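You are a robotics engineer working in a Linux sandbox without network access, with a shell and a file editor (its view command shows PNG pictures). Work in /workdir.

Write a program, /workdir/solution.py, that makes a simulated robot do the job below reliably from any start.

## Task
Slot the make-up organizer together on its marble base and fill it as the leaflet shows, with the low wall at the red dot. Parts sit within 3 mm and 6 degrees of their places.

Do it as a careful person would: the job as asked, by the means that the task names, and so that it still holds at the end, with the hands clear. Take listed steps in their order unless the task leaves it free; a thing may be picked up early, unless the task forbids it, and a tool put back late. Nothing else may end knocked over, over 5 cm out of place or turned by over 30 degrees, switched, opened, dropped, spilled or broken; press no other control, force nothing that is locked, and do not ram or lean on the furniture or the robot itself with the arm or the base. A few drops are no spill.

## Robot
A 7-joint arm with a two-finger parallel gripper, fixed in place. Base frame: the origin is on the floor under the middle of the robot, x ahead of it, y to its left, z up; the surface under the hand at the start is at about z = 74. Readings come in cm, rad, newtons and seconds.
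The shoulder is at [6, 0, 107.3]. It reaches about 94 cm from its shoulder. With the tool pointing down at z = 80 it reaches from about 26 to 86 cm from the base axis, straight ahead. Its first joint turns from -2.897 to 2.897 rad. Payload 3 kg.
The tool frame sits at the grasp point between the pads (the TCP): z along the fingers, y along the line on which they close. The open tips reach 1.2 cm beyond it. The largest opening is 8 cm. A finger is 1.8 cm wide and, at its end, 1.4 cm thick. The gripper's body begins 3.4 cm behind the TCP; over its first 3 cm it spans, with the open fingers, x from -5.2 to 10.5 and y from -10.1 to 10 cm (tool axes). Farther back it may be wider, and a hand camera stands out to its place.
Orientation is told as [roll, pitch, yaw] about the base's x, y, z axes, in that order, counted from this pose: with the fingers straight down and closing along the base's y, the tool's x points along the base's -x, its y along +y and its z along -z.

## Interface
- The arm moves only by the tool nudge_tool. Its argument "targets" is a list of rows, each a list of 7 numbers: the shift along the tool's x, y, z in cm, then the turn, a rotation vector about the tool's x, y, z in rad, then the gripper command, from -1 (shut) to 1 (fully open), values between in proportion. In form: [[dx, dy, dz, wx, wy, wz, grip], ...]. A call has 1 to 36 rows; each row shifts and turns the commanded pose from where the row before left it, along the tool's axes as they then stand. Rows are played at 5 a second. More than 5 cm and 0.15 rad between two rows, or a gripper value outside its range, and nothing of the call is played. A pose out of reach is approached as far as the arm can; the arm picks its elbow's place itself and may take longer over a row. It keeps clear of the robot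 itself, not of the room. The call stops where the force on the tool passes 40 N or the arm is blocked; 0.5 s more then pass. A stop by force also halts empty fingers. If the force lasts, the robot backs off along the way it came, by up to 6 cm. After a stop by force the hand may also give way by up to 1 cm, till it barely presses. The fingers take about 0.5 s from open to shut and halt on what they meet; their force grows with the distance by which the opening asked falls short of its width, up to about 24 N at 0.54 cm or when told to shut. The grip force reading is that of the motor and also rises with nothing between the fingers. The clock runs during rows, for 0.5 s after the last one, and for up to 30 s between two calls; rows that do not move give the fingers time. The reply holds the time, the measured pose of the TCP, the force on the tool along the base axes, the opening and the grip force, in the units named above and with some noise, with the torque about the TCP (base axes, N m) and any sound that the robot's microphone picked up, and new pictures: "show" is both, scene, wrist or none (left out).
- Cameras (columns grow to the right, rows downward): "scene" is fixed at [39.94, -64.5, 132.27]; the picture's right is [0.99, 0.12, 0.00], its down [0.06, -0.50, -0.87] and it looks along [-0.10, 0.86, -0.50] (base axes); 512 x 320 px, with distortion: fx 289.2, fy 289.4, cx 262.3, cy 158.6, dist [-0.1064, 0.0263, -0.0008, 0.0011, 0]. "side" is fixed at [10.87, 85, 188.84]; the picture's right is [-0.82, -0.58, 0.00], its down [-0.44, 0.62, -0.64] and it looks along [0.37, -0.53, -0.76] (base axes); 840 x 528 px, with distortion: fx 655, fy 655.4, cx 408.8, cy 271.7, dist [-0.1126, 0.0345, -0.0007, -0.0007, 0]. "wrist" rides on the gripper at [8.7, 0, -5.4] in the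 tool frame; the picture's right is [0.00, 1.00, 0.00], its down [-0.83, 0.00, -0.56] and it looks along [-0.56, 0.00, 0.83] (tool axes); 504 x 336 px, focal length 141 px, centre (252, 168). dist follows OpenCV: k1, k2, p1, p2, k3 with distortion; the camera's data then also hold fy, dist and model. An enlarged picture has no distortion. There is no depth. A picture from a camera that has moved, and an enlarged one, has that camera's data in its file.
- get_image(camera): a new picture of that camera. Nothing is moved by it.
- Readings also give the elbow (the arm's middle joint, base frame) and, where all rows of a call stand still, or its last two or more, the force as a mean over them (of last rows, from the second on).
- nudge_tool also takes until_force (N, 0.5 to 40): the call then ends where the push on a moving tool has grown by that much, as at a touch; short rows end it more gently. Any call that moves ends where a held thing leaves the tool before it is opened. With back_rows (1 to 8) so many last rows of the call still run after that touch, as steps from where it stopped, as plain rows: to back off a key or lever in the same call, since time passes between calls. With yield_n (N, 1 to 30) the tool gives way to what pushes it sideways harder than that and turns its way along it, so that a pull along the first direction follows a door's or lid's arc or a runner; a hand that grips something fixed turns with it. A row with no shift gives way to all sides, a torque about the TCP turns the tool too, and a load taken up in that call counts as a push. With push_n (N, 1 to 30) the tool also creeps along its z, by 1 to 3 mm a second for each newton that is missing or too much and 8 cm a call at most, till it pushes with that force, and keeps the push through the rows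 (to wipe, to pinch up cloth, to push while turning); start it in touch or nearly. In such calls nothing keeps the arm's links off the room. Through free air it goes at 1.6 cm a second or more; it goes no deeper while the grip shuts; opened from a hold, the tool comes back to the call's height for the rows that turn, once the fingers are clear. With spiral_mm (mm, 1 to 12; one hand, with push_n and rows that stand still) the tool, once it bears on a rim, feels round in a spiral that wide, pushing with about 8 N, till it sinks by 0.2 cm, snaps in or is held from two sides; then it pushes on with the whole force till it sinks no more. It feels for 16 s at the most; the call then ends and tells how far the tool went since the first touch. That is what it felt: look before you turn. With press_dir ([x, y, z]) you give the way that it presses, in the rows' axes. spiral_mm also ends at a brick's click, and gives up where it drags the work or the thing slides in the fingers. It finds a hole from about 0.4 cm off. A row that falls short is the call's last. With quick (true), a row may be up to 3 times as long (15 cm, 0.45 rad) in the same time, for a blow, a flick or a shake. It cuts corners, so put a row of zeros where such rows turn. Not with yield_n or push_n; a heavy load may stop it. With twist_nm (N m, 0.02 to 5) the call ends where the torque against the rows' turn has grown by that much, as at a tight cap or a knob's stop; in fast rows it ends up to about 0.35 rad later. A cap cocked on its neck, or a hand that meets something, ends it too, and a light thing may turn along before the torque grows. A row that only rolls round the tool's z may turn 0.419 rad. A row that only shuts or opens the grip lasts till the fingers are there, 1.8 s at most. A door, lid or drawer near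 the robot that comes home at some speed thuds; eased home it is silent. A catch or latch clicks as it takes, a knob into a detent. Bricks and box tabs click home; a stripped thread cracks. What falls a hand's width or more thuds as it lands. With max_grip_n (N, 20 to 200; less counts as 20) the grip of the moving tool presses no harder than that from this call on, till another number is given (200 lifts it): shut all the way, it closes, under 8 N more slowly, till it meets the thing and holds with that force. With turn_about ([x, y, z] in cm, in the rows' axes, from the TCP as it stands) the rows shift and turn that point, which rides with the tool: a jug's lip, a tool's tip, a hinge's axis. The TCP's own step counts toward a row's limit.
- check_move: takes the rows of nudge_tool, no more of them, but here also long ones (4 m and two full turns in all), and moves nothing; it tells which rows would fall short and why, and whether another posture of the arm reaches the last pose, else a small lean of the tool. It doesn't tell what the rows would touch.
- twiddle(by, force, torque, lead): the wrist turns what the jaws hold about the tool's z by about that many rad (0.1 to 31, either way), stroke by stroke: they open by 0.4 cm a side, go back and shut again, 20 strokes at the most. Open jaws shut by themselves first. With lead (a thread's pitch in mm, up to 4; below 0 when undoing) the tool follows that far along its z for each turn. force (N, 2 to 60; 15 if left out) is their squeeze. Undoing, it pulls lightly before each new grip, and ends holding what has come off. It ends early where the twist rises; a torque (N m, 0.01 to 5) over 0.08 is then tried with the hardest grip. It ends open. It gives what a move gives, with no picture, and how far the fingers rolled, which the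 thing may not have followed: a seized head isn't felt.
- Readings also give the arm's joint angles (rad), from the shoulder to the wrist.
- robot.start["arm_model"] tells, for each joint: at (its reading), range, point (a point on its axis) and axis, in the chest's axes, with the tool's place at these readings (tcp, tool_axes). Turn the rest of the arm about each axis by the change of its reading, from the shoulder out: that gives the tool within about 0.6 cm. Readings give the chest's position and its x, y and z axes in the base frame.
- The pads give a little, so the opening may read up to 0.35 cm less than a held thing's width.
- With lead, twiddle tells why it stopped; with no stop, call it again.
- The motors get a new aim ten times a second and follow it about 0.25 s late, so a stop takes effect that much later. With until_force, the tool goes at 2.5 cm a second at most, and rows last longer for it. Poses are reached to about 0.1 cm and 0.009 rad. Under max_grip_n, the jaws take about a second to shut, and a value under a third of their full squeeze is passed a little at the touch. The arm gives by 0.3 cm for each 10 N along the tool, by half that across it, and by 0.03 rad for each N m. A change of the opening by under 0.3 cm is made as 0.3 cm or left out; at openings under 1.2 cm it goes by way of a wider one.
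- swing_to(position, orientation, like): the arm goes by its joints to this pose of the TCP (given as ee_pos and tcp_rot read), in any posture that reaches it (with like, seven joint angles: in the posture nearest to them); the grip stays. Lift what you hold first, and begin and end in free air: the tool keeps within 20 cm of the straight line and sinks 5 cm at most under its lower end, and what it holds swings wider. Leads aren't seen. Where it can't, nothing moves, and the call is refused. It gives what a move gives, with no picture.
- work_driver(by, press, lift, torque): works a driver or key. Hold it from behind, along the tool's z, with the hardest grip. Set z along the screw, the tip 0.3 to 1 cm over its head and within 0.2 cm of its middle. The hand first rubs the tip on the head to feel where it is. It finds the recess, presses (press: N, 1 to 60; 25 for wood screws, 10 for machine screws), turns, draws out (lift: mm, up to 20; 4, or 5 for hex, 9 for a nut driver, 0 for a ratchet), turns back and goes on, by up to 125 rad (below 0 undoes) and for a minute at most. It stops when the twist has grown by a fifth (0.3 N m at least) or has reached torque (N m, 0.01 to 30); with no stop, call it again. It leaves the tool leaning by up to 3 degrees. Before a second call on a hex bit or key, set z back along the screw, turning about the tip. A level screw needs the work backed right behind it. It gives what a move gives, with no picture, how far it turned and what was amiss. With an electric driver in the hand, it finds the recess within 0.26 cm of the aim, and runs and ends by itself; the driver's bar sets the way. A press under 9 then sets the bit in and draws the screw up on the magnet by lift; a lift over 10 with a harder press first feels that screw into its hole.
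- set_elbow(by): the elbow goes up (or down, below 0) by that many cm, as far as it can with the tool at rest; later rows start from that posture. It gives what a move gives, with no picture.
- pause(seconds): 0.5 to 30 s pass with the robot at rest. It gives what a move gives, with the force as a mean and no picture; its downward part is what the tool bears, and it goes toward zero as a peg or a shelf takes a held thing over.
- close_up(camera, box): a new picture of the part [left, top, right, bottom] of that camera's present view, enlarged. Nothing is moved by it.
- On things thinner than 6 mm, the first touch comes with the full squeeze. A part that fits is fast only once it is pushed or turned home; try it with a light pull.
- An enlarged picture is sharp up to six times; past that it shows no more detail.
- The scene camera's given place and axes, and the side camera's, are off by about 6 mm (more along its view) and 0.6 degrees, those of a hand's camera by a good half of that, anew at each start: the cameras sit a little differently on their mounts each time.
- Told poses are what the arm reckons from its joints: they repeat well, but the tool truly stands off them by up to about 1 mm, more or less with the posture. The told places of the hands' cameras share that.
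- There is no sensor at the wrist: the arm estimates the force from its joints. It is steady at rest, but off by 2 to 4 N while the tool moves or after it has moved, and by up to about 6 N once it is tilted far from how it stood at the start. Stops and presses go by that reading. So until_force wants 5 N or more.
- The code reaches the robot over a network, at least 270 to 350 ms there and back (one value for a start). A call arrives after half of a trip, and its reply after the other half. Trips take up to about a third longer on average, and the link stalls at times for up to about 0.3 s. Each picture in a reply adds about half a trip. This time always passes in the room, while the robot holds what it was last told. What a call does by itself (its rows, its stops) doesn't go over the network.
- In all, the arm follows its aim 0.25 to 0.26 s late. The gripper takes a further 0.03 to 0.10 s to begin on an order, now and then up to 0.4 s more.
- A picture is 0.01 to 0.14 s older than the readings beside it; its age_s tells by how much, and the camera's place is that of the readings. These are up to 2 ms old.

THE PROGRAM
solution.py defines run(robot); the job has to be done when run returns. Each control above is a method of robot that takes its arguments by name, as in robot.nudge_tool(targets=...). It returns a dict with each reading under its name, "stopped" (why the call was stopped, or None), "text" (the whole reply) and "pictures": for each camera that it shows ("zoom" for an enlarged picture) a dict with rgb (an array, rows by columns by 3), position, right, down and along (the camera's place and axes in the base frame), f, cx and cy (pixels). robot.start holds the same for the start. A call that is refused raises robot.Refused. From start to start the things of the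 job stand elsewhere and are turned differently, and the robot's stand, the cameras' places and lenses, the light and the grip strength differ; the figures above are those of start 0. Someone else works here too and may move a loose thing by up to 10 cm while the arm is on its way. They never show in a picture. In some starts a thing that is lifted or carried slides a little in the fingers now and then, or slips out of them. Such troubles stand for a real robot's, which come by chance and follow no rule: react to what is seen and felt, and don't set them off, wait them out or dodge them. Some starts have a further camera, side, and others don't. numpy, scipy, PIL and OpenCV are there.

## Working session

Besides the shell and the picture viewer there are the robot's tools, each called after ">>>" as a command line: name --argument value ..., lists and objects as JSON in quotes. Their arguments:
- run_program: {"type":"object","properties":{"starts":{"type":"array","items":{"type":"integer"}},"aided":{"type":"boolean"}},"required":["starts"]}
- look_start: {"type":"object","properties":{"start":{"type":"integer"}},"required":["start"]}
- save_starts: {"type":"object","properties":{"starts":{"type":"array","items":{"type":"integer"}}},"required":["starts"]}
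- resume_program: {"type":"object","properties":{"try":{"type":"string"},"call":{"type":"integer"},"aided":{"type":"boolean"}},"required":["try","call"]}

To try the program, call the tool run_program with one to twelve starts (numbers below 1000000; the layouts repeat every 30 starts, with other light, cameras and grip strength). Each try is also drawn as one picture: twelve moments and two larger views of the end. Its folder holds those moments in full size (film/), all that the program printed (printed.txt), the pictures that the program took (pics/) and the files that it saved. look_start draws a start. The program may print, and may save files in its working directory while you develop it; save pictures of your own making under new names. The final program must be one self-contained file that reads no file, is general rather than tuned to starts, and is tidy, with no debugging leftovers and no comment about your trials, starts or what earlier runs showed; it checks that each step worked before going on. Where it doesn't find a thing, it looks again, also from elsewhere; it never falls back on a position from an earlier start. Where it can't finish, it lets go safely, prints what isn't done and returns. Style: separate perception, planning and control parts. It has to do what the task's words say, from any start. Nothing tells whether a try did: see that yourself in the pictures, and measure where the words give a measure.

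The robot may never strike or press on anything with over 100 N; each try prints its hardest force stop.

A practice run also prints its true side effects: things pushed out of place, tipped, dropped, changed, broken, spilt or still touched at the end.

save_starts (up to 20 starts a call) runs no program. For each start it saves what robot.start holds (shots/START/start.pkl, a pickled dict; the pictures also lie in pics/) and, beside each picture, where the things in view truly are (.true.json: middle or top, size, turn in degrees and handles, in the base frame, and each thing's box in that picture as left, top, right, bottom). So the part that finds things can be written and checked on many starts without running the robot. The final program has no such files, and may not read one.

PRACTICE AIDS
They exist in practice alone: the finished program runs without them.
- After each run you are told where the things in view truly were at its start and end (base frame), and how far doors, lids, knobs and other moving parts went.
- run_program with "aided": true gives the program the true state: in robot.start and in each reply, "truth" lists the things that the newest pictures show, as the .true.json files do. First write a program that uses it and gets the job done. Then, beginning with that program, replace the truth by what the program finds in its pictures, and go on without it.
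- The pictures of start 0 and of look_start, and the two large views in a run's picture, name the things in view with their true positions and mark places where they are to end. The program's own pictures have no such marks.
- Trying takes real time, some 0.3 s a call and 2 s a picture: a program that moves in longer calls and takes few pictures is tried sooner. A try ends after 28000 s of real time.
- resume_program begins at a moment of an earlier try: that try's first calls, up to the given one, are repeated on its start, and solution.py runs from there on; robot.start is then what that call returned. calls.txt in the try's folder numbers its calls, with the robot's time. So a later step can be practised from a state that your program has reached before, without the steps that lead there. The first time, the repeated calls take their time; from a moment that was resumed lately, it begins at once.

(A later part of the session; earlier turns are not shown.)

>>> run_program --starts '[150,151,153,154,155,156,158,160,164,165,168,171]'

```text
start 150: the program ran to its end; ended at 1400 s after 817 calls; force stops 0; side effects: none; picture: runs/018_start150/film.png
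truly, at the start (base frame, cm): low white wall middle [68.9, 47.0, 77.0], turned -90.0 degrees; medium white wall middle [73.1, 47.0, 77.7], turned -90.0 degrees; tall white wall middle [77.3, 47.0, 78.4], turned -90.0 degrees; sloped pink wall middle [64.7, 47.0, 78.2], turned -90.0 degrees; sloped pink wall middle [60.5, 47.0, 78.2], turned -90.0 degrees; sloped pink wall middle [56.3, 47.0, 78.2], turned -90.0 degrees; sloped pink wall middle [52.1, 47.0, 78.2], turned -90.0 degrees; dark brush holder middle [30.7, 3.0, 77.7], turned 90.0 degrees; dark brush holder middle [52.0, -1.5, 78.5], turned -32.0 degrees; square foundation bottle middle [87.8, -22.6, 79.6], turned -171.0 degrees; pale lipstick holder middle [75.9, 32.7, 77.5], turned 101.0 degrees; pale lipstick holder middle [70.0, -17.3, 77.5], turned 106.0 degrees; pale lipstick holder middle [91.5, -6.9, 76.7], turned 68.0 degrees; square red lipstick middle [50.0, 20.4, 78.5], turned 156.0 degrees; square orange lipstick middle [43.1, 15.3, 77.7], turned -59.0 degrees; square purple lipstick middle [75.1, 10.7, 78.5], turned -143.0 degrees
truly, at the end (base frame, cm): low white wall middle [58.2, 21.0, 77.7], turned -90.0 degrees; medium white wall middle [63.7, 21.0, 78.4], turned -90.0 degrees; tall white wall middle [69.2, 21.0, 79.1], turned -90.0 degrees; sloped pink wall middle [63.8, 29.3, 79.7], turned 0.0 degrees; sloped pink wall middle [63.7, 23.8, 79.7], turned 0.0 degrees; sloped pink wall middle [63.7, 18.3, 79.7], turned 0.0 degrees; sloped pink wall middle [63.7, 12.8, 79.7], turned 0.0 degrees; dark brush holder middle [66.4, 26.5, 80.3], turned -91.0 degrees; dark brush holder middle [66.5, 15.4, 80.3], turned 0.0 degrees; square foundation bottle middle [66.5, 21.0, 82.2],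 turned 0.0 degrees; pale lipstick holder middle [61.0, 15.6, 79.3], turned 90.0 degrees; pale lipstick holder middle [61.0, 26.5, 79.3], turned -1.0 degrees; pale lipstick holder middle [61.0, 21.1, 79.3], turned 0.0 degrees; square red lipstick middle [61.0, 26.5, 82.7], turned -91.0 degrees; square orange lipstick middle [61.0, 21.2, 82.7], turned -180.0 degrees; square purple lipstick middle [61.0, 15.6, 82.7], turned 90.0 degrees
566 the dark holder slipped out of the fingers
827 the pale holder slipped out of the fingers
1043 the pale holder isn't as it was
The organizer is assembled and filled.

start 151: the program ran to its end; ended at 1400 s after 839 calls; force stops 0; side effects: none; picture: runs/018_start151/film.png
truly, at the start (base frame, cm): low white wall middle [68.9, 27.0, 77.0], turned -90.0 degrees; medium white wall middle [73.1, 27.0, 77.7], turned -90.0 degrees; tall white wall middle [77.3, 27.0, 78.4], turned -90.0 degrees; sloped pink wall middle [64.7, 27.0, 78.2], turned -90.0 degrees; sloped pink wall middle [60.5, 27.0, 78.2], turned -90.0 degrees; sloped pink wall middle [56.3, 27.0, 78.2], turned -90.0 degrees; sloped pink wall middle [52.1, 27.0, 78.2], turned -90.0 degrees; dark brush holder middle [45.2, 12.4, 77.7], turned -139.0 degrees; dark brush holder middle [89.3, -26.9, 77.7], turned -123.0 degrees; square foundation bottle middle [34.9, -11.5, 79.6], turned -52.0 degrees; pale lipstick holder middle [46.8, -37.4, 77.1], turned -115.0 degrees; pale lipstick holder middle [67.2, -26.6, 77.5], turned 108.0 degrees; pale lipstick holder middle [69.3, -43.4, 76.7], turned -5.0 degrees; square red lipstick middle [75.6, -13.4, 78.5], turned -10.0 degrees; square orange lipstick middle [59.5, -47.3, 77.7], turned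 -59.0 degrees; square purple lipstick middle [76.0, -5.3, 78.5], turned -103.0 degrees
truly, at the end (base frame, cm): low white wall middle [58.3, 1.1, 77.7], turned 90.0 degrees; medium white wall middle [63.8, 1.1, 78.4], turned 90.0 degrees; tall white wall middle [69.3, 1.1, 79.1], turned 90.0 degrees; sloped pink wall middle [63.8, 9.4, 79.7], turned 0.0 degrees; sloped pink wall middle [63.8, 3.8, 79.7], turned 0.0 degrees; sloped pink wall middle [63.8, -1.7, 79.7], turned 0.0 degrees; sloped pink wall middle [63.8, -7.2, 79.7], turned 0.0 degrees; dark brush holder middle [66.4, 6.6, 80.3], turned 0.0 degrees; dark brush holder middle [66.6, -4.5, 80.3], turned -90.0 degrees; square foundation bottle middle [66.5, 1.0, 82.2], turned 90.0 degrees; pale lipstick holder middle [61.0, 6.5, 79.3], turned 91.0 degrees; pale lipstick holder middle [61.1, -4.4, 79.3], turned 0.0 degrees; pale lipstick holder middle [61.1, 1.1, 79.3], turned 180.0 degrees; square red lipstick middle [61.1, 6.5, 82.7], turned 1.0 degrees; square orange lipstick middle [61.1, 1.1, 82.7], turned 90.0 degrees; square purple lipstick middle [61.1, -4.5, 82.7], turned 91.0 degrees
The organizer is assembled and filled.

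start 153: the program ran to its end; ended at 1426 s after 857 calls; force stops 0; side effects: none; picture: runs/018_start153/film.png
truly, at the start (base frame, cm): low white wall middle [73.9, 47.0, 77.0], turned -90.0 degrees; medium white wall middle [78.1, 47.0, 77.7], turned -90.0 degrees; tall white wall middle [82.3, 47.0, 78.4], turned -90.0 degrees; sloped pink wall middle [69.7, 47.0, 78.2], turned -90.0 degrees; sloped pink wall middle [65.5, 47.0, 78.2], turned -90.0 degrees; sloped pink wall middle [61.3, 47.0, 78.2], turned -90.0 degrees; sloped pink wall middle [57.1, 47.0, 78.2], turned -90.0 degrees; dark brush holder middle [79.6, -25.0, 77.7], turned -129.0 degrees; dark brush holder middle [81.5, 1.9, 78.5], turned 101.0 degrees; square foundation bottle middle [44.3, -7.6, 79.6], turned 6.0 degrees; pale lipstick holder middle [56.2, 20.2, 77.5], turned 66.0 degrees; pale lipstick holder middle [41.3, 14.7, 76.7], turned -77.0 degrees; pale lipstick holder middle [62.8, -4.3, 77.5], turned -111.0 degrees; square red lipstick middle [46.0, 8.3, 77.7], turned -23.0 degrees; square orange lipstick middle [50.5, 0.2, 75.0], turned 89.0 degrees; square purple lipstick middle [64.5, 6.4, 78.5], turned -44.0 degrees
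truly, at the end (base frame, cm): low white wall middle [63.2, 21.0, 77.7], turned 90.0 degrees; medium white wall middle [68.7, 21.0, 78.4], turned -90.0 degrees; tall white wall middle [74.3, 21.0, 79.1], turned -90.0 degrees; sloped pink wall middle [68.8, 29.3, 79.7], turned 0.0 degrees; sloped pink wall middle [68.7, 23.7, 79.7], turned 0.0 degrees; sloped pink wall middle [68.7, 18.2, 79.7], turned 0.0 degrees; sloped pink wall middle [68.7, 12.7, 79.7], turned 0.0 degrees; dark brush holder middle [71.5, 15.5, 80.3], turned 180.0 degrees; dark brush holder middle [71.5, 26.5, 80.3], turned 180.0 degrees; square foundation bottle middle [71.5, 20.9, 82.2], turned 0.0 degrees; pale lipstick holder middle [65.9, 15.4, 79.3], turned 90.0 degrees; pale lipstick holder middle [66.0, 26.5, 79.3], turned 0.0 degrees; pale lipstick holder middle [66.0, 21.0, 79.3], turned 0.0 degrees; square red lipstick middle [66.0, 26.5, 82.7], turned 0.0 degrees; square orange lipstick middle [66.0, 21.0, 82.7], turned -90.0 degrees; square purple lipstick middle [65.9, 15.4, 82.7], turned 90.0 degrees
983 the arm found no way
1010 the arm found no way
1039 the arm found no way
1067 the arm found no way
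1095 the arm found no way
1124 the arm found no way
The organizer is assembled and filled.

start 154: the program ran to its end; ended at 1475 s after 856 calls; force stops 0; side effects: none; picture: runs/018_start154/film.png
truly, at the start (base frame, cm): low white wall middle [68.9, 32.0, 77.0], turned -90.0 degrees; medium white wall middle [73.1, 32.0, 77.7], turned -90.0 degrees; tall white wall middle [77.3, 32.0, 78.4], turned -90.0 degrees; sloped pink wall middle [64.7, 32.0, 78.2], turned -90.0 degrees; sloped pink wall middle [60.5, 32.0, 78.2], turned -90.0 degrees; sloped pink wall middle [56.3, 32.0, 78.2], turned -90.0 degrees; sloped pink wall middle [52.1, 32.0, 78.2], turned -90.0 degrees; dark brush holder middle [89.8, -25.7, 77.7], turned -59.0 degrees; dark brush holder middle [59.5, -26.9, 78.5], turned 10.0 degrees; square foundation bottle middle [46.8, -31.6, 80.1], turned -42.0 degrees; pale lipstick holder middle [44.4, 12.2, 76.7], turned 125.0 degrees; pale lipstick holder middle [67.9, -9.6, 77.5], turned 94.0 degrees; pale lipstick holder middle [72.3, -32.9, 77.5], turned -81.0 degrees; square red lipstick middle [72.5, -26.3, 78.5], turned -128.0 degrees; square orange lipstick middle [45.1, -23.7, 75.0], turned -76.0 degrees; square purple lipstick middle [40.0, -8.0, 77.7], turned -173.0 degrees
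truly, at the end (base frame, cm): low white wall middle [58.1, 5.9, 77.7], turned -90.0 degrees; medium white wall middle [63.6, 5.9, 78.4], turned -90.0 degrees; tall white wall middle [69.1, 5.9, 79.1], turned -90.0 degrees; sloped pink wall middle [63.7, 14.1, 79.7], turned 0.0 degrees; sloped pink wall middle [63.7, 8.6, 79.7], turned 0.0 degrees; sloped pink wall middle [63.6, 3.1, 79.7], turned 0.0 degrees; sloped pink wall middle [63.6, -2.4, 79.7], turned 0.0 degrees; dark brush holder middle [66.3, 0.3, 80.3], turned 0.0 degrees; dark brush holder middle [66.3, 11.3, 80.3], turned -180.0 degrees; square foundation bottle middle [66.3, 5.9, 82.2], turned 0.0 degrees; pale lipstick holder middle [60.8, 11.4, 79.3], turned -89.0 degrees; pale lipstick holder middle [60.8, 0.3, 79.3], turned 0.0 degrees; pale lipstick holder middle [60.9, 5.8, 79.3], turned -179.0 degrees; square red lipstick middle [60.8, 11.4, 82.7], turned 91.0 degrees; square orange lipstick middle [61.0, 5.8, 82.7], turned -179.0 degrees; square purple lipstick middle [60.7, 0.3, 82.7], turned 0.0 degrees
The organizer is assembled and filled.

start 155: the program ran to its end; ended at 1208 s after 735 calls; force stops 0; side effects: none; picture: runs/018_start155/film.png
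truly, at the start (base frame, cm): low white wall middle [68.9, 47.0, 77.0], turned -90.0 degrees; medium white wall middle [73.1, 47.0, 77.7], turned -90.0 degrees; tall white wall middle [77.3, 47.0, 78.4], turned -90.0 degrees; sloped pink wall middle [64.7, 47.0, 78.2], turned -90.0 degrees; sloped pink wall middle [60.5, 47.0, 78.2], turned -90.0 degrees; sloped pink wall middle [56.3, 47.0, 78.2], turned -90.0 degrees; sloped pink wall middle [52.1, 47.0, 78.2], turned -90.0 degrees; dark brush holder middle [39.7, 1.9, 77.7], turned -126.0 degrees; dark brush holder middle [75.8, -21.2, 78.1], turned 128.0 degrees; square foundation bottle middle [50.7, -27.6, 76.4], turned 11.0 degrees; pale lipstick holder middle [63.0, -5.9, 77.5], turned -102.0 degrees; pale lipstick holder middle [59.0, -24.5, 76.7], turned 47.0 degrees; pale lipstick holder middle [88.0, -7.0, 76.7], turned 31.0 degrees; square red lipstick middle [72.3, -10.1, 78.5], turned 139.0 degrees; square orange lipstick middle [75.5, 7.6, 78.5], turned -50.0 degrees; square purple lipstick middle [49.8, 22.7, 78.5], turned -113.0 degrees
truly, at the end (base frame, cm): low white wall middle [58.2, 21.1, 77.7], turned -90.0 degrees; medium white wall middle [63.7, 21.1, 78.4], turned -90.0 degrees; tall white wall middle [69.3, 21.1, 79.1], turned -90.0 degrees; sloped pink wall middle [63.7, 29.4, 79.7], turned 0.0 degrees; sloped pink wall middle [63.8, 23.8, 79.7], turned 0.0 degrees; sloped pink wall middle [63.8, 18.3, 79.7], turned 0.0 degrees; sloped pink wall middle [63.8, 12.8, 79.7], turned 0.0 degrees; dark brush holder middle [66.5, 26.5, 80.3], turned 90.0 degrees; dark brush holder middle [66.5, 15.6, 80.3], turned -179.0 degrees; square foundation bottle middle [66.6, 21.1, 82.2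], turned 180.0 degrees; pale lipstick holder middle [61.0, 26.5, 79.3], turned -90.0 degrees; pale lipstick holder middle [61.0, 15.6, 79.3], turned 90.0 degrees; pale lipstick holder middle [61.0, 21.1, 79.3], turned 0.0 degrees; square red lipstick middle [61.0, 26.6, 82.7], turned 90.0 degrees; square orange lipstick middle [61.0, 21.1, 82.7], turned -1.0 degrees; square purple lipstick middle [61.0, 15.6, 82.7], turned -90.0 degrees
The organizer is assembled and filled.

start 156: the program ran to its end; ended at 866 s after 525 calls; force stops 0; side effects: none; picture: runs/018_start156/film.png
truly, at the start (base frame, cm): low white wall middle [73.9, 32.0, 77.0], turned -90.0 degrees; medium white wall middle [78.1, 32.0, 77.7], turned -90.0 degrees; tall white wall middle [82.3, 32.0, 78.4], turned -90.0 degrees; sloped pink wall middle [69.7, 32.0, 78.2], turned -90.0 degrees; sloped pink wall middle [65.5, 32.0, 78.2], turned -90.0 degrees; sloped pink wall middle [61.3, 32.0, 78.2], turned -90.0 degrees; sloped pink wall middle [57.1, 32.0, 78.2], turned -90.0 degrees; dark brush holder middle [69.2, -38.0, 77.7], turned 156.0 degrees; dark brush holder middle [41.3, -0.9, 77.7], turned 61.0 degrees; square foundation bottle middle [82.6, -43.4, 76.4], turned -95.0 degrees; pale lipstick holder middle [69.9, -21.1, 77.5], turned -173.0 degrees; pale lipstick holder middle [63.0, -22.1, 77.5], turned 6.0 degrees; pale lipstick holder middle [53.3, -0.7, 77.4], turned -65.0 degrees; square red lipstick middle [56.8, -30.9, 78.5], turned 93.0 degrees; square orange lipstick middle [55.8, -22.7, 78.5], turned -20.0 degrees; square purple lipstick middle [91.2, -22.9, 77.7], turned 122.0 degrees
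truly, at the end (base frame, cm): low white wall middle [63.2, 6.0, 77.7], turned -90.0 degrees; medium white wall middle [68.7, 6.0, 78.4], turned -90.0 degrees; tall white wall middle [74.2, 6.0, 79.1], turned -90.0 degrees; sloped pink wall middle [68.6, 14.3, 79.7], turned 0.0 degrees; sloped pink wall middle [68.7, 8.7, 79.7], turned 0.0 degrees; sloped pink wall middle [68.7, 3.2, 79.7], turned 0.0 degrees; sloped pink wall middle [68.7, -2.2, 79.7], turned 0.0 degrees; dark brush holder middle [71.4, 0.6, 80.3], turned 90.0 degrees; dark brush holder middle [71.4, 11.6, 80.3], turned -90.0 degrees; square foundation bottle middle [82.6, -43.4, 76.4], turned -95.0 degrees; pale lipstick holder middle [69.9, -21.1, 77.5], turned -173.0 degrees; pale lipstick holder middle [63.0, -22.1, 77.5], turned 6.0 degrees; pale lipstick holder middle [53.3, -0.7, 77.4], turned -66.0 degrees; square red lipstick middle [56.8, -30.9, 78.5], turned 93.0 degrees; square orange lipstick middle [55.8, -22.7, 78.5], turned -20.0 degrees; square purple lipstick middle [91.2, -22.9, 77.7], turned 122.0 degrees
773 there is no way to bring the bottle to its place
787 there is no way to bring the bottle to its place
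800 there is no way to bring the bottle to its place
812 there is no way to bring the bottle to its place
824 there is no way to bring the bottle to its place
837 there is no way to bring the bottle to its place
849 there is no way to bring the bottle to its place
862 there is no way to bring the bottle to its place
Stopped: there is no way to bring the bottle to its place.
Not done: bottle, pale holder, pale holder, pale holder, red lipstick, orange lipstick, purple lipstick, teal brush, yellow brush

start 158: the program ran to its end; ended at 1252 s after 757 calls; force stops 0; side effects: none; picture: runs/018_start158/film.png
truly, at the start (base frame, cm): low white wall middle [68.9, 32.0, 77.0], turned -90.0 degrees; medium white wall middle [73.1, 32.0, 77.7], turned -90.0 degrees; tall white wall middle [77.3, 32.0, 78.4], turned -90.0 degrees; sloped pink wall middle [64.7, 32.0, 78.2], turned -90.0 degrees; sloped pink wall middle [60.5, 32.0, 78.2], turned -90.0 degrees; sloped pink wall middle [56.3, 32.0, 78.2], turned -90.0 degrees; sloped pink wall middle [52.1, 32.0, 78.2], turned -90.0 degrees; dark brush holder middle [76.9, -8.3, 78.5], turned 103.0 degrees; dark brush holder middle [69.6, -31.0, 78.5], turned 152.0 degrees; square foundation bottle middle [58.8, -40.4, 79.6], turned -57.0 degrees; pale lipstick holder middle [50.4, -24.5, 77.5], turned 40.0 degrees; pale lipstick holder middle [45.0, -3.3, 76.7], turned -34.0 degrees; pale lipstick holder middle [70.4, -20.2, 77.5], turned 80.0 degrees; square red lipstick middle [65.2, -18.4, 78.5], turned 1.0 degrees; square orange lipstick middle [44.6, 16.2, 77.7], turned -107.0 degrees; square purple lipstick middle [63.4, -24.8, 78.5], turned -100.0 degrees
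truly, at the end (base frame, cm): low white wall middle [58.2, 6.0, 77.7], turned -90.0 degrees; medium white wall middle [63.7, 6.0, 78.4], turned -90.0 degrees; tall white wall middle [69.2, 6.0, 79.1], turned -90.0 degrees; sloped pink wall middle [63.7, 14.3, 79.7], turned 0.0 degrees; sloped pink wall middle [63.7, 8.8, 79.7], turned 0.0 degrees; sloped pink wall middle [63.7, 3.3, 79.7], turned 0.0 degrees; sloped pink wall middle [63.8, -2.3, 79.7], turned 0.0 degrees; dark brush holder middle [66.6, 0.5, 80.3], turned -90.0 degrees; dark brush holder middle [66.4, 11.5, 80.3], turned 90.0 degrees; square foundation bottle middle [66.5, 6.0, 82.2], turned 90.0 degrees; pale lipstick holder middle [60.9, 0.6, 79.3], turned -91.0 degrees; pale lipstick holder middle [61.1, 11.6, 79.3], turned 180.0 degrees; pale lipstick holder middle [61.0, 6.1, 79.3], turned -91.0 degrees; square red lipstick middle [61.0, 11.6, 82.7], turned 180.0 degrees; square orange lipstick middle [61.1, 6.1, 82.7], turned 179.0 degrees; square purple lipstick middle [61.0, 0.5, 82.7], turned 0.0 degrees
The organizer is assembled and filled.

start 160: the program ran to its end; ended at 1367 s after 811 calls; force stops 0; side effects: none; picture: runs/018_start160/film.png
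truly, at the start (base frame, cm): low white wall middle [73.9, 32.0, 77.0], turned -90.0 degrees; medium white wall middle [78.1, 32.0, 77.7], turned -90.0 degrees; tall white wall middle [82.3, 32.0, 78.4], turned -90.0 degrees; sloped pink wall middle [69.7, 32.0, 78.2], turned -90.0 degrees; sloped pink wall middle [65.5, 32.0, 78.2], turned -90.0 degrees; sloped pink wall middle [61.3, 32.0, 78.2], turned -90.0 degrees; sloped pink wall middle [57.1, 32.0, 78.2], turned -90.0 degrees; dark brush holder middle [46.7, -13.8, 77.7], turned 110.0 degrees; dark brush holder middle [81.5, -34.5, 78.3], turned 8.0 degrees; square foundation bottle middle [41.5, -1.8, 79.6], turned 115.0 degrees; pale lipstick holder middle [90.6, -27.2, 76.7], turned 5.0 degrees; pale lipstick holder middle [67.6, -28.7, 77.5], turned -127.0 degrees; pale lipstick holder middle [80.4, -10.3, 77.5], turned -81.0 degrees; square red lipstick middle [54.9, -2.9, 78.5], turned -4.0 degrees; square orange lipstick middle [57.6, -32.8, 78.5], turned -139.0 degrees; square purple lipstick middle [72.5, -17.9, 78.5], turned 117.0 degrees
truly, at the end (base frame, cm): low white wall middle [63.2, 6.0, 77.7], turned -90.0 degrees; medium white wall middle [68.7, 5.9, 78.4], turned -90.0 degrees; tall white wall middle [74.2, 5.9, 79.1], turned -90.0 degrees; sloped pink wall middle [68.7, 14.2, 79.7], turned 0.0 degrees; sloped pink wall middle [68.7, 8.7, 79.7], turned 0.0 degrees; sloped pink wall middle [68.7, 3.2, 79.7], turned 0.0 degrees; sloped pink wall middle [68.7, -2.4, 79.7], turned 0.0 degrees; dark brush holder middle [71.6, 11.4, 80.3], turned -90.0 degrees; dark brush holder middle [71.6, 0.4, 80.3], turned -1.0 degrees; square foundation bottle middle [71.4, 5.9, 82.2], turned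 90.0 degrees; pale lipstick holder middle [66.0, 5.9, 79.3], turned 0.0 degrees; pale lipstick holder middle [66.0, 11.5, 79.3], turned 0.0 degrees; pale lipstick holder middle [66.0, 0.5, 79.3], turned 0.0 degrees; square red lipstick middle [66.0, 11.6, 82.7], turned -90.0 degrees; square orange lipstick middle [66.0, 5.9, 82.7], turned 90.0 degrees; square purple lipstick middle [66.0, 0.5, 82.7], turned 0.0 degrees
The organizer is assembled and filled.

start 164: the program ran to its end; ended at 4711 s after 3101 calls; force stops 0; side effects: none; picture: runs/018_start164/film.png
truly, at the start (base frame, cm): low white wall middle [73.9, 32.0, 77.0], turned -90.0 degrees; medium white wall middle [78.1, 32.0, 77.7], turned -90.0 degrees; tall white wall middle [82.3, 32.0, 78.4], turned -90.0 degrees; sloped pink wall middle [69.7, 32.0, 78.2], turned -90.0 degrees; sloped pink wall middle [65.5, 32.0, 78.2], turned -90.0 degrees; sloped pink wall middle [61.3, 32.0, 78.2], turned -90.0 degrees; sloped pink wall middle [57.1, 32.0, 78.2], turned -90.0 degrees; dark brush holder middle [52.4, -27.1, 78.2], turned -89.0 degrees; dark brush holder middle [54.6, 7.5, 78.5], turned 7.0 degrees; square foundation bottle middle [45.2, -20.5, 76.4], turned 94.0 degrees; pale lipstick holder middle [70.0, -42.0, 76.7], turned -119.0 degrees; pale lipstick holder middle [91.8, -24.0, 76.7], turned 87.0 degrees; pale lipstick holder middle [62.8, -20.9, 77.5], turned 16.0 degrees; square red lipstick middle [62.8, -37.8, 77.7], turned -6.0 degrees; square orange lipstick middle [82.5, -3.7, 78.5], turned 127.0 degrees; square purple lipstick middle [47.8, -4.1, 77.7], turned 27.0 degrees
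truly, at the end (base frame, cm): low white wall middle [69.8, 19.7, 78.4], turned -92.0 degrees; medium white wall middle [68.5, 6.0, 78.4], turned -89.0 degrees; tall white wall middle [74.6, 6.1, 79.1], turned 91.0 degrees; sloped pink wall middle [69.3, 32.0, 78.2], turned -90.0 degrees; sloped pink wall middle [65.5, 32.0, 78.2], turned -90.0 degrees; sloped pink wall middle [61.3, 32.0, 78.2], turned -90.0 degrees; sloped pink wall middle [57.1, 32.0, 78.2], turned -90.0 degrees; dark brush holder middle [52.3, -27.1, 78.1], turned -90.0 degrees; dark brush holder middle [54.6, 7.5, 78.5], turned 7.0 degrees; square foundation bottle middle [45.2, -20.5, 76.4], turned 94.0 degrees; pale lipstick holder middle [70.0, -42.0, 76.7], turned -119.0 degrees; pale lipstick holder middle [91.8, -24.0, 76.7], turned 87.0 degrees; pale lipstick holder middle [62.8, -20.9, 77.5], turned 16.0 degrees; square red lipstick middle [62.8, -37.8, 77.7], turned -6.0 degrees; square orange lipstick middle [82.5, -3.7, 78.5], turned 127.0 degrees; square purple lipstick middle [47.8, -4.1, 77.7], turned 27.0 degrees
268 the low wall slipped out of the fingers
4451 there is no way to bring the tall wall to its place
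4535 there is no way to bring the tall wall to its place
4622 there is no way to bring the tall wall to its place
4707 there is no way to bring the tall wall to its place
Not done: tall wall, medium wall, low wall, pink wall, pink wall, pink wall, pink wall, dark holder, dark holder, bottle, pale holder, pale holder, pale holder, red lipstick, orange lipstick, purple lipstick, teal brush, yellow brush

start 165: the program ran to its end; ended at 1231 s after 752 calls; force stops 0; side effects: none; picture: runs/018_start165/film.png
truly, at the start (base frame, cm): low white wall middle [68.9, 42.0, 77.0], turned -90.0 degrees; medium white wall middle [73.1, 42.0, 77.7], turned -90.0 degrees; tall white wall middle [77.3, 42.0, 78.4], turned -90.0 degrees; sloped pink wall middle [64.7, 42.0, 78.2], turned -90.0 degrees; sloped pink wall middle [60.5, 42.0, 78.2], turned -90.0 degrees; sloped pink wall middle [56.3, 42.0, 78.2], turned -90.0 degrees; sloped pink wall middle [52.1, 42.0, 78.2], turned -90.0 degrees; dark brush holder middle [78.9, -28.8, 77.7], turned -99.0 degrees; dark brush holder middle [41.8, -6.4, 77.7], turned 24.0 degrees; square foundation bottle middle [63.6, -9.9, 80.4], turned 89.0 degrees; pale lipstick holder middle [47.2, 9.4, 77.2], turned 28.0 degrees; pale lipstick holder middle [50.7, -14.6, 77.5], turned -158.0 degrees; pale lipstick holder middle [87.3, -13.2, 76.7], turned 81.0 degrees; square red lipstick middle [48.1, -28.3, 75.0], turned -174.0 degrees; square orange lipstick middle [72.0, -8.2, 78.5], turned 21.0 degrees; square purple lipstick middle [44.6, 19.9, 75.0], turned -102.0 degrees
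truly, at the end (base frame, cm): low white wall middle [58.2, 16.0, 77.7], turned -90.0 degrees; medium white wall middle [63.7, 15.9, 78.4], turned -90.0 degrees; tall white wall middle [69.2, 15.9, 79.1], turned -90.0 degrees; sloped pink wall middle [63.8, 24.2, 79.7], turned 0.0 degrees; sloped pink wall middle [63.7, 18.7, 79.7], turned 0.0 degrees; sloped pink wall middle [63.7, 13.2, 79.7], turned 0.0 degrees; sloped pink wall middle [63.7, 7.7, 79.7], turned 0.0 degrees; dark brush holder middle [66.5, 10.3, 80.3], turned 0.0 degrees; dark brush holder middle [66.6, 21.4, 80.3], turned 180.0 degrees; square foundation bottle middle [66.4, 15.9, 82.2], turned 180.0 degrees; pale lipstick holder middle [61.0, 21.6, 79.3], turned 180.0 degrees; pale lipstick holder middle [60.9, 10.5, 79.3], turned 0.0 degrees; pale lipstick holder middle [61.1, 16.0, 79.3], turned 89.0 degrees; square red lipstick middle [61.0, 21.7, 82.7], turned 180.0 degrees; square orange lipstick middle [61.1, 16.0, 82.7], turned -91.0 degrees; square purple lipstick middle [61.0, 10.5, 82.7], turned -179.0 degrees
The organizer is assembled and filled.

start 168: the program ran to its end; ended at 1251 s after 778 calls; force stops 0; side effects: none; picture: runs/018_start168/film.png
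truly, at the start (base frame, cm): low white wall middle [68.9, 37.0, 77.0], turned -90.0 degrees; medium white wall middle [73.1, 37.0, 77.7], turned -90.0 degrees; tall white wall middle [77.3, 37.0, 78.4], turned -90.0 degrees; sloped pink wall middle [64.7, 37.0, 78.2], turned -90.0 degrees; sloped pink wall middle [60.5, 37.0, 78.2], turned -90.0 degrees; sloped pink wall middle [56.3, 37.0, 78.2], turned -90.0 degrees; sloped pink wall middle [52.1, 37.0, 78.2], turned -90.0 degrees; dark brush holder middle [47.6, 18.0, 78.3], turned -133.0 degrees; dark brush holder middle [77.2, -33.4, 77.7], turned 31.0 degrees; square foundation bottle middle [45.7, -2.4, 79.9], turned -164.0 degrees; pale lipstick holder middle [76.9, 13.5, 77.5], turned 180.0 degrees; pale lipstick holder middle [42.4, -18.1, 76.7], turned -32.0 degrees; pale lipstick holder middle [51.8, -34.3, 76.7], turned 168.0 degrees; square red lipstick middle [49.7, 8.0, 78.5], turned -99.0 degrees; square orange lipstick middle [74.9, -2.4, 78.5], turned -76.0 degrees; square purple lipstick middle [40.5, -5.4, 77.7], turned 99.0 degrees
truly, at the end (base frame, cm): low white wall middle [58.2, 11.1, 77.7], turned -90.0 degrees; medium white wall middle [63.8, 11.1, 78.4], turned -90.0 degrees; tall white wall middle [69.3, 11.1, 79.1], turned -90.0 degrees; sloped pink wall middle [63.8, 19.3, 79.7], turned 0.0 degrees; sloped pink wall middle [63.8, 13.9, 79.7], turned 0.0 degrees; sloped pink wall middle [63.8, 8.3, 79.7], turned 0.0 degrees; sloped pink wall middle [63.8, 2.8, 79.7], turned 0.0 degrees; dark brush holder middle [66.6, 16.5, 80.3], turned 0.0 degrees; dark brush holder middle [66.6, 5.6, 80.3], turned 90.0 degrees; square foundation bottle middle [66.6, 11.2, 82.2], turned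 -90.0 degrees; pale lipstick holder middle [60.9, 11.1, 79.3], turned -180.0 degrees; pale lipstick holder middle [61.1, 16.6, 79.3], turned 180.0 degrees; pale lipstick holder middle [61.1, 5.6, 79.3], turned 0.0 degrees; square red lipstick middle [61.1, 16.6, 82.7], turned -1.0 degrees; square orange lipstick middle [60.9, 11.1, 82.7], turned -180.0 degrees; square purple lipstick middle [61.2, 5.6, 82.7], turned 90.0 degrees
The organizer is assembled and filled.

start 171: the program ran to its end; ended at 1452 s after 843 calls; force stops 0; side effects: none; picture: runs/018_start171/film.png
truly, at the start (base frame, cm): low white wall middle [68.9, 37.0, 77.0], turned -90.0 degrees; medium white wall middle [73.1, 37.0, 77.7], turned -90.0 degrees; tall white wall middle [77.3, 37.0, 78.4], turned -90.0 degrees; sloped pink wall middle [64.7, 37.0, 78.2], turned -90.0 degrees; sloped pink wall middle [60.5, 37.0, 78.2], turned -90.0 degrees; sloped pink wall middle [56.3, 37.0, 78.2], turned -90.0 degrees; sloped pink wall middle [52.1, 37.0, 78.2], turned -90.0 degrees; dark brush holder middle [76.7, 0.8, 78.5], turned -8.0 degrees; dark brush holder middle [86.7, -25.7, 77.7], turned -64.0 degrees; square foundation bottle middle [70.1, -13.5, 80.4], turned -157.0 degrees; pale lipstick holder middle [50.9, -29.5, 77.3], turned 149.0 degrees; pale lipstick holder middle [54.1, -13.7, 77.5], turned -75.0 degrees; pale lipstick holder middle [72.1, -32.7, 76.7], turned -64.0 degrees; square red lipstick middle [64.6, -33.9, 77.7], turned -6.0 degrees; square orange lipstick middle [78.7, -25.9, 78.5], turned -95.0 degrees; square purple lipstick middle [41.9, -6.0, 77.7], turned -43.0 degrees
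truly, at the end (base frame, cm): low white wall middle [58.2, 11.0, 77.7], turned -90.0 degrees; medium white wall middle [63.7, 11.0, 78.4], turned -90.0 degrees; tall white wall middle [69.2, 11.0, 79.1], turned -90.0 degrees; sloped pink wall middle [63.8, 19.2, 79.7], turned 0.0 degrees; sloped pink wall middle [63.8, 13.8, 79.7], turned 0.0 degrees; sloped pink wall middle [63.8, 8.3, 79.7], turned 0.0 degrees; sloped pink wall middle [63.8, 2.8, 79.7], turned 0.0 degrees; dark brush holder middle [66.5, 16.5, 80.3], turned -180.0 degrees; dark brush holder middle [66.6, 5.5, 80.3], turned -180.0 degrees; square foundation bottle middle [66.5, 11.1, 82.2], turned 0.0 degrees; pale lipstick holder middle [61.1, 5.5, 79.3], turned -90.0 degrees; pale lipstick holder middle [61.0, 16.5, 79.3], turned 90.0 degrees; pale lipstick holder middle [61.0, 11.0, 79.3], turned 90.0 degrees; square red lipstick middle [61.0, 16.5, 82.7], turned -90.0 degrees; square orange lipstick middle [61.1, 11.0, 82.7], turned -179.0 degrees; square purple lipstick middle [61.1, 5.6, 82.7], turned 0.0 degrees
The organizer is assembled and filled.
```

```bash
cd /workdir; grep -n -A40 "== bottle" runs/018_start156/log.txt | head -5; tail -40 runs/018_start156/log.txt; echo ------; grep -n -B12 -A12 "no route" runs/018_start153/log.txt | head -90
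```

```text
 769     down [-0.006  0.061  5.368] [1.5 1.5 0.7]
 774     down [ 0.004 -0.019  0.418] [1.  2.6 0.2]
 776     down [-0.016  0.071  0.088] [ 2.   0.7 -0.6]
 778     down [ 0.014  0.061 -0.022] [2.3 0.8 0.2]
 781     down [ 0.017  0.064 -0.032] [0.1 0.7 5.7]
 782   short -0.03 drop 0.0
 786   done c0.85 e0.91 [-0.006  0.132 -0.006 -0.002  0.     0.002]
 787 == dark holder to seat  from [ 69.165 -38.057  77.612] to [71.382  0.475 80.198] pad [0.039 0.    3.197] tilts 7 8 cost 0.0 0.4
 793   pre c0.91 e0.91 [ 0.107  0.024 -0.016  0.006 -0.01  -0.004]
 797   grip 4.77 26.1 [-0.9  0.9  0.1]
 811   held firm 41.4 [ 0.066  0.13  -0.032 -0.005] slid 41.5 [ 0.071  0.134 -0.036 -0.006]
 813   assembly 0.77 [ 0.083 -0.035  0.072  0.006  0.005  0.001]
 818     down [0.009 0.032 5.437] [0.6 4.1 0.3]
 825     down [-0.011  0.072  0.307] [ 1.2  2.2 -0.2]
 829     down [-0.011  0.072  0.087] [ 2.9  2.7 -0.2]
 832     down [0.015 0.075 0.017] [1.1 2.1 3.1]
 835     down [0.018 0.075 0.018] [-1.4  2.2  9.1]
 837   short 0.02 drop 0.0
 841   done c0.86 e0.91 [ 0.001  0.057 -0.007 -0.01  -0.009 -0.003]
 853   review bottle c0.94 e0.81 [ 0.01   0.051  0.089 -0.002 -0.001  0.   ]
 853   review teal brush c0.98 e0.77 [ 0.159  0.074 -0.034  0.012 -0.007  0.001]
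 853 TROUBLE there is no way to bring the bottle to its place
 864   review bottle c0.95 e0.86 [-0.016  0.033  0.038  0.004  0.     0.001]
 864 TROUBLE there is no way to bring the bottle to its place
 873   review bottle c0.94 e0.83 [ 0.044 -0.04  -0.084  0.007 -0.001  0.008]
 873   review teal brush c0.95 e0.74 [-0.013 -0.002 -0.048 -0.006  0.012 -0.001]
 873 TROUBLE there is no way to bring the bottle to its place
 882   review bottle c0.94 e0.81 [-0.01   0.01   0.013 -0.008  0.    -0.007]
 882   review teal brush c0.98 e0.78 [ 0.021  0.017  0.019  0.003 -0.006  0.   ]
 882 TROUBLE there is no way to bring the bottle to its place
 892   review bottle c0.94 e0.86 [-0.029  0.019  0.037  0.     0.001 -0.001]
 892 TROUBLE there is no way to bring the bottle to its place
 903   review bottle c0.93 e0.83 [ 0.04  -0.039 -0.068  0.005 -0.001  0.007]
 903   review teal brush c0.95 e0.72 [ 0.009  0.009 -0.072 -0.005  0.01  -0.001]
 903 TROUBLE there is no way to bring the bottle to its place
 912   review bottle c0.94 e0.80 [-0.052  0.025  0.081 -0.009  0.001 -0.007]
 912   review teal brush c0.95 e0.81 [-0.066 -0.034  0.1    0.005 -0.008  0.001]
 912 TROUBLE there is no way to bring the bottle to its place
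 922   review bottle c0.94 e0.86 [ 0.017  0.017  0.013  0.004 -0.     0.001]
 922 TROUBLE there is no way to bring the bottle to its place
------
221-1074 == orange lipstick to seat  from [50.238  0.18  75.019] to [65.744 20.911 82.522] pad [0.86 0.   2.75] tilts 30 60 cost 2.2 3.3
222-1076   refused [-0.3    0.051  0.279  2.114  0.009  1.354 -0.009] [-2.151  1.248  2.024  2.9   -1.493  1.014  0.952]
223-1077   refused [-1.185  0.6    1.117  2.512 -0.698  1.152  0.44 ] [-2.151  1.248  2.024  2.9   -1.493  1.014  0.952]
224-1078   refused [-1.672  0.888  1.573  2.71  -1.073  1.049  0.684] [-2.151  1.248  2.024  2.9   -1.493  1.014  0.952]
225-1079   refused [-1.916  1.049  1.805  2.806 -1.274  1.014  0.813] [-2.151  1.248  2.024  2.9   -1.493  1.014  0.952]
226-1087   review purple lipstick c0.90 e0.75 [-0.095 -0.023  0.033 -0.006 -0.017  0.009]
227-1087   review orange lipstick c0.87 e0.86 [-0.015 -0.002  0.032 -0.004  0.001 -0.003]
228-1087 TROUBLE the arm found no way
229-1089 == orange lipstick to seat  from [50.223  0.178 75.05 ] to [65.744 20.911 82.522] pad [0.86 0.   2.75] tilts 30 60 cost 2.1 3.3
230-1093   refused [-2.122  1.306  2.145  2.857 -1.37   1.122  0.913] [-1.665  0.782  1.266  2.77  -2.32   0.59   1.632]
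231-1098   pre c0.97 e0.92 [ 0.06   0.082 -0.112  0.003  0.003 -0.002]
232-1103   grip 1.92 35.8 [-0.2  0.4  1.2]
233:1106   no route [47.53  0.33 78.32]
234-1110   refused [-1.606  0.787  1.278  2.686 -2.194  0.571  1.548] [-0.879 -0.375  0.562  2.813 -1.922 -0.356  1.752]
235-1111   refused [-1.223  0.202  0.904  2.747 -2.059  0.105  1.651] [-0.879 -0.375  0.562  2.813 -1.922 -0.356  1.752]
236-1114   refused [-0.909 -0.382  0.592  2.813 -1.911 -0.367  1.744] [ 0.236  0.259  0.115  2.174 -2.33   0.446 -0.608]
237-1114   refused [-0.909 -0.382  0.592  2.813 -1.911 -0.367  1.744] [-0.336 -0.062  0.353  2.493 -2.12   0.04   0.568]
238-1115   refused [-0.909 -0.382  0.592  2.813 -1.911 -0.367  1.744] [-0.623 -0.222  0.473  2.653 -2.016 -0.164  1.156]
239-1126   held firm 6.0 [-0.082  0.073 -0.007  0.002] slid 8.9 [-1.071 -0.005  1.692  0.19 ]
240-1128   assembly 0.69 [ 0.161  0.016  0.022  0.003  0.001 -0.002]
241-1128   host c0.54 e0.90 [0.197 0.068 0.023 0.003 0.001 0.008]
242-1133     down [-0.008 -0.017  2.684] [ 0.7 -0.2 -0.7]
243-1135     down [-0.008 -0.007  0.354] [-0.9  0.6 -0.2]
244-1138     down [0.018 0.016 0.175] [-1.6  1.2  2.8]
245-1140 stopped stopped in row 2: the force on the tool changed by as much as was asked; the commanded pose now lies on the row's line, as far along as the tool got [-1.5  1.5  3.8]
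```

```bash
cd /workdir; sed -n 1,130p runs/018_start164/log.txt | cut -c1-220
```

```text
  17 spotted [68.589  6.014 76.653] 0.83
  33 base [68.661  5.92  76.509] 0.92 [-0.048  0.098  0.37   0.    -0.003  0.003]
  76 room 0.97 [ 0.449  0.919  0.467  0.004 -0.006 -0.006]
 109 furniture [-0.034  0.029 -0.085  0.001  0.001 -0.002] 0.61 leaflet [19.302 -3.963 -2.39   0.002 -0.002 -0.013] 0.52
 146 walls p 0.73 0.72 p 0.83 0.85 p 0.97 0.83 p 0.92 0.80 l 0.86 0.74 m 0.96 0.77 t 0.99 0.57
 288   rejected yellow brush [ 82.194 -21.086  82.627] 0.92 0.59 gap -2.28
 288   rejected teal brush [ 82.175 -27.056  84.719] 0.78 0.43 gap -1.94
 288   found bottle [ 45.059 -20.597  76.339] tilt 90 c0.80 e0.67
 288   found pale holder [ 62.736 -20.916  77.474] tilt 1 c0.92 e0.77
 288   found dark holder [54.603  7.456 78.405] tilt 1 c0.90 e0.76
 288   found dark holder [ 52.372 -27.153  78.145] tilt 14 c0.77 e0.77
 288   found pale holder [ 70.035 -42.026  76.646] tilt 1 c0.91 e0.68
 288   found pale holder [ 91.788 -24.107  76.673] tilt 0 c0.89 e0.65
 288   found yellow brush [ 82.14  -21.096  82.633] tilt 0 c0.90 e0.66
 288   found teal brush [ 82.201 -27.085  82.653] tilt 0 c0.92 e0.74
 288   found orange lipstick [82.493 -3.742 78.457] tilt 1 c0.81 e0.72
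 288   found red lipstick [ 62.811 -37.863  77.659] tilt 1 c0.69 e0.74
 288   found purple lipstick [47.732 -4.106 77.635] tilt 1 c0.82 e0.65
 297 == tall wall to seat  from [82.282 31.948 78.346] to [74.154  5.949 79.024] pad [-4.315  0.     2.577] tilts 22 22 cost 1.8 0.3
 309   pre c1.00 e0.66 [-0.028 -0.033 -0.026  0.    -0.     0.001]
 314   grip 0.46 34.2 [ 1.2 -0.1  3. ]
 333   held firm 36.9 [0.054 0.083 0.005 0.001] slid 36.8 [0.058 0.086 0.002 0.001]
 336   assembly 0.89 [-0.008 -0.046 -0.026  0.002 -0.    -0.   ]
 341     down [ 0.007 -0.008  0.341] [-0.2  1.   0.1]
 344     down [-0.022  0.021  0.111] [-0.4  0.2 -0.7]
 347     down [-0.004  0.002  0.02 ] [-0.1  1.   2.2]
 350     down [0.035 0.002 0.02 ] [-1.7  1.7  7.9]
 351   short 0.02 drop 0.0
 356   done c1.00 e0.84 [ 0.027 -0.009  0.001  0.002 -0.004  0.003]
 358 == medium wall to seat  from [78.095 31.933 77.654] to [68.656  5.923 78.309] pad [-4.2  0.   1.9] tilts 1 0 cost 0.3 0.1
 363   pre c1.00 e0.90 [-0.042 -0.035 -0.005  0.     0.006  0.002]
 369   grip 0.46 34.3 [1.  1.6 0.3]
 383   held firm 42.5 [-0.018  0.062 -0.079 -0.005] slid 42.4 [-0.014  0.067 -0.097 -0.006]
 386   assembly 0.79 [ 0.014 -0.054  0.002  0.002  0.001  0.   ]
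 391     down [ 0.019 -0.022  0.379] [0.5 2.6 0. ]
 393     down [-0.031 -0.022  0.119] [ 0.9  2.5 -0.2]
 396     down [-0.01   0.008  0.009] [1.  3.4 2.2]
 399     down [ 0.029  0.008 -0.001] [-1.3  2.9  8.7]
 400   short -0.00 drop 0.0
 405   done c1.00 e0.93 [-0.003 -0.013  0.037 -0.002 -0.004  0.003]
 414 == low wall to seat  from [73.898 31.917 76.954] to [63.158  5.897 77.594] pad [0.  0.  1.7] tilts 1 0 cost 0.2 1.3
 419   pre c1.00 e0.90 [-0.032 -0.014 -0.002 -0.     0.002  0.001]
 423   grip 0.44 34.0 [-0.1  2.1  0.4]
 427   swing the held thing left the tool; the commanded pose is now the measured one [ 0.124  0.358  0.07  -0.612 -0.043  0.242  0.216]
 427   lost low wall [70.137 19.612 86.22 ]
 427 TROUBLE the low wall slipped out of the fingers
 436   review pink wall c0.71 e0.65 [-0.063 -0.015  0.017  0.001  0.004  0.   ]
 437   review pink wall c0.70 e0.76 [-0.063 -0.016 -0.025  0.     0.01  -0.001]
 437   review pink wall c0.89 e0.77 [-0.06  -0.021 -0.024 -0.002  0.004  0.   ]
 437   review pink wall c0.60 e0.53 [-0.051 -0.023 -0.077  0.017 -0.069 -0.008]
 438   review orange lipstick c0.86 e0.77 [ 0.058  0.029  0.105 -0.019  0.007  0.005]
 438   review tall wall c0.99 e0.63 [ 0.116 -0.061  0.092  0.002 -0.005  0.004]
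 438   review medium wall c1.00 e0.56 [ 0.04   0.013  0.265 -0.    -0.032  0.004]
 438   unseated medium wall
 447   review pink wall c0.76 e0.80 [ 0.073  0.029  0.196 -0.004 -0.004 -0.   ]
 447   review pink wall c0.83 e0.80 [ 0.039  0.067  0.355  0.001 -0.016  0.003]
 447   review pink wall c0.85 e0.80 [ 0.074  0.011  0.003 -0.004 -0.004 -0.002]
 447   review pink wall c0.59 e0.54 [-0.    -0.029  0.098  0.006  0.009 -0.015]
 447   review tall wall c0.98 e0.64 [ 0.189 -0.063  0.119 -0.003 -0.004  0.004]
 458   review pink wall c0.79 e0.71 [-0.064 -0.011 -0.144 -0.016  0.014 -0.004]
 459   review pink wall c0.79 e0.73 [-0.002 -0.069 -0.363  0.001  0.011 -0.002]
 459   review pink wall c0.85 e0.73 [-0.076 -0.049 -0.022  0.003  0.036 -0.006]
 459   review pink wall c0.65 e0.48 [ 0.044 -0.006 -0.087 -0.011 -0.014 -0.001]
 460   review dark holder c0.83 e0.83 [ 0.05  -0.119  0.079 -0.005  0.007  0.014]
 460   review pale holder c0.95 e0.80 [ 0.235  0.069  0.082  0.008 -0.01   0.004]
 460   review orange lipstick c0.84 e0.78 [ 0.037 -0.065 -0.022  0.007 -0.003 -0.015]
 461   review tall wall c0.98 e0.58 [ 0.194 -0.053  0.117  0.004 -0.02   0.003]
 461   review medium wall c1.00 e0.60 [ 0.154 -0.123 -0.253 -0.007  0.01  -0.002]
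 470   review pink wall c0.78 e0.79 [ 0.083 -0.012  0.049 -0.    -0.026  0.005]
 470   review pink wall c0.59 e0.50 [ 0.013 -0.028  0.115 -0.008 -0.004  0.002]
 470   review orange lipstick c0.91 e0.67 [ 0.054 -0.064 -0.032 -0.005  0.005 -0.019]
 470   review tall wall c0.99 e0.67 [ 0.141  0.029  0.178  0.014 -0.006  0.001]
 478   review bottle c0.83 e0.77 [-0.025 -0.007 -0.047 -0.001 -0.004 -0.   ]
 478   review pale holder c0.93 e0.85 [-0.024 -0.015 -0.057 -0.001 -0.     0.004]
 478   review dark holder c0.79 e0.83 [-0.074 -0.009 -0.065  0.008  0.007 -0.032]
 478   review pale holder c0.94 e0.78 [ 0.016  0.059 -0.022  0.008 -0.013  0.017]
 478   review yellow brush c0.94 e0.62 [ 0.011  0.165  0.007 -0.005 -0.003 -0.001]
 479   review red lipstick c0.67 e0.80 [-0.039 -0.027 -0.008 -0.02   0.    -0.029]
 479   review purple lipstick c0.85 e0.84 [-0.102 -0.018 -0.048  0.005 -0.012 -0.034]
 487   review pale holder c0.97 e0.81 [-0.292 -0.098 -0.271 -0.016  0.011  0.002]
 487   review yellow brush c0.91 e0.72 [-0.038 -0.189 -0.104  0.004  0.001 -0.002]
 487   review teal brush c0.90 e0.76 [-0.039 -0.023 -0.084 -0.002  0.006 -0.001]
 496   review pale holder c0.96 e0.76 [ 0.207 -0.007  0.106  0.011 -0.011  0.004]
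 496   review yellow brush c0.84 e0.63 [ 0.271 -0.087  0.018 -0.014 -0.01  -0.001]
 497   review teal brush c0.92 e0.79 [ 0.186 -0.109 -0.054 -0.017 -0.019  0.   ]
 497   review orange lipstick c0.83 e0.81 [-0.123  0.061 -0.053  0.008 -0.011  0.02 ]
 497   review tall wall c1.00 e0.62 [ 0.057 -0.083  0.093  0.004 -0.002  0.002]
 497   review medium wall c0.98 e0.63 [-0.137  0.007 -0.008  0.004  0.021  0.002]
 505   review pink wall c0.99 e0.60 [-0.108  0.003  0.039  0.004 -0.023  0.008]
 505   review pink wall c0.89 e0.64 [-0.143  0.043  0.009 -0.023  0.009 -0.002]
 505   review pink wall c0.92 e0.64 [-0.185  0.005  0.064 -0.017 -0.015  0.002]
 506   review pink wall c0.82 e0.32 [-0.157  0.091  0.102  0.009 -0.038  0.005]
 506   lost pink wall [69.698 31.831 78.178]
 506   review bottle c0.72 e0.71 [ 0.21  -0.041  0.025 -0.004 -0.01   0.011]
 506   review pale holder c0.91 e0.84 [ 0.178 -0.035  0.076 -0.006 -0.003 -0.   ]
 506   review dark holder c0.90 e0.79 [-0.046  0.089 -0.125  0.004 -0.012  0.003]
 506   review dark holder c0.71 e0.84 [ 0.196 -0.094  0.025 -0.006  0.001  0.018]
 506   review red lipstick c0.67 e0.76 [ 0.229 -0.109  0.052 -0.004  0.006  0.01 ]
 507   review purple lipstick c0.81 e0.73 [ 0.218 -0.053  0.074 -0.025  0.006 -0.036]
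 507   review tall wall c1.00 e0.67 [-0.015  0.027  0.134  0.008  0.051  0.01 ]
 507   unseated tall wall
 507   review medium wall c1.00 e0.60 [-0.033 -0.016  0.227  0.004  0.001  0.005]
 512   found pink wall [61.227 32.086 77.976] tilt 1 c1.00 e0.69
 521   review pink wall c0.99 e0.59 [ 0.258  0.041  0.083  0.019 -0.012  0.005]
 521   review pink wall c0.99 e0.76 [ 0.238  0.124  0.137  0.016 -0.027  0.005]
 521   review pink wall c0.93 e0.68 [ 0.259  0.073  0.066  0.02  -0.023  0.01 ]
 521   review pink wall c0.92 e0.69 [ 0.153 -0.053  0.257  0.004 -0.01  -0.004]
 530 == tall wall to seat  from [74.139  5.976 79.157] to [74.154  5.949 79.024] pad [0.  0.  2.6] tilts 3 0 cost 0.0 0.0
 534   pre c1.00 e0.68 [-0.131 -0.052  0.004 -0.     0.021 -0.007]
 540   grip 0.46 34.2 [ 4.7  0.3 -0.1]
 554   held firm 56.8 [ 0.041  0.043  0.095 -0.007] slid 56.9 [ 0.04   0.043  0.114 -0.007]
 556   assembly 0.72 [-0.009 -0.047 -0.009  0.004  0.001  0.002]
 560     down [ 0.012 -0.056  0.334] [ 0.   1.3 -0.7]
 562     down [ 0.022 -0.036  0.114] [ 0.   2.1 -0.3]
 565     down [ 0.015 -0.054  0.054] [0.  2.2 3.1]
 568     down [ 0.055 -0.054  0.054] [-1.5  2.   8.4]
 569   short 0.05 drop 0.0
 573   done c1.00 e0.92 [ 0.032 -0.048  0.019  0.004 -0.01  -0.003]
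 581   review bottle c0.85 e0.80 [-0.206  0.041 -0.016  0.006  0.008 -0.009]
 581   review pale holder c0.94 e0.86 [-0.184  0.032 -0.057  0.004  0.     0.004]
 581   review dark holder c0.80 e0.85 [-0.209  0.093 -0.024  0.006  0.    -0.018]
 581   review pale holder c0.95 e0.79 [-0.008 -0.008 -0.025  0.001 -0.002  0.006]
 582   review yellow brush c0.93 e0.62 [-0.174  0.259  0.053  0.013 -0.014 -0.   ]
 582   review red lipstick c0.67 e0.80 [-0.238  0.094 -0.066  0.002 -0.007 -0.024]
 582   review purple lipstick c0.84 e0.86 [-0.208  0.054 -0.059  0.018 -0.008 -0.005]
 592   review pale holder c0.97 e0.81 [-0.232  0.005 -0.056 -0.011  0.011 -0.004]
 592   review yellow brush c0.91 e0.69 [-0.098 -0.178 -0.072  0.001  0.023 -0.002]
 592   review teal brush c0.90 e0.75 [-0.193  0.107  0.072  0.019  0.019 -0.001]
 600   review pale holder c0.96 e0.77 [ 0.225 -0.037  0.036  0.011 -0.008 -0.002]
 600   review yellow brush c0.87 e0.62 [ 0.236 -0.091  0.006 -0.015 -0.005 -0.001]
```

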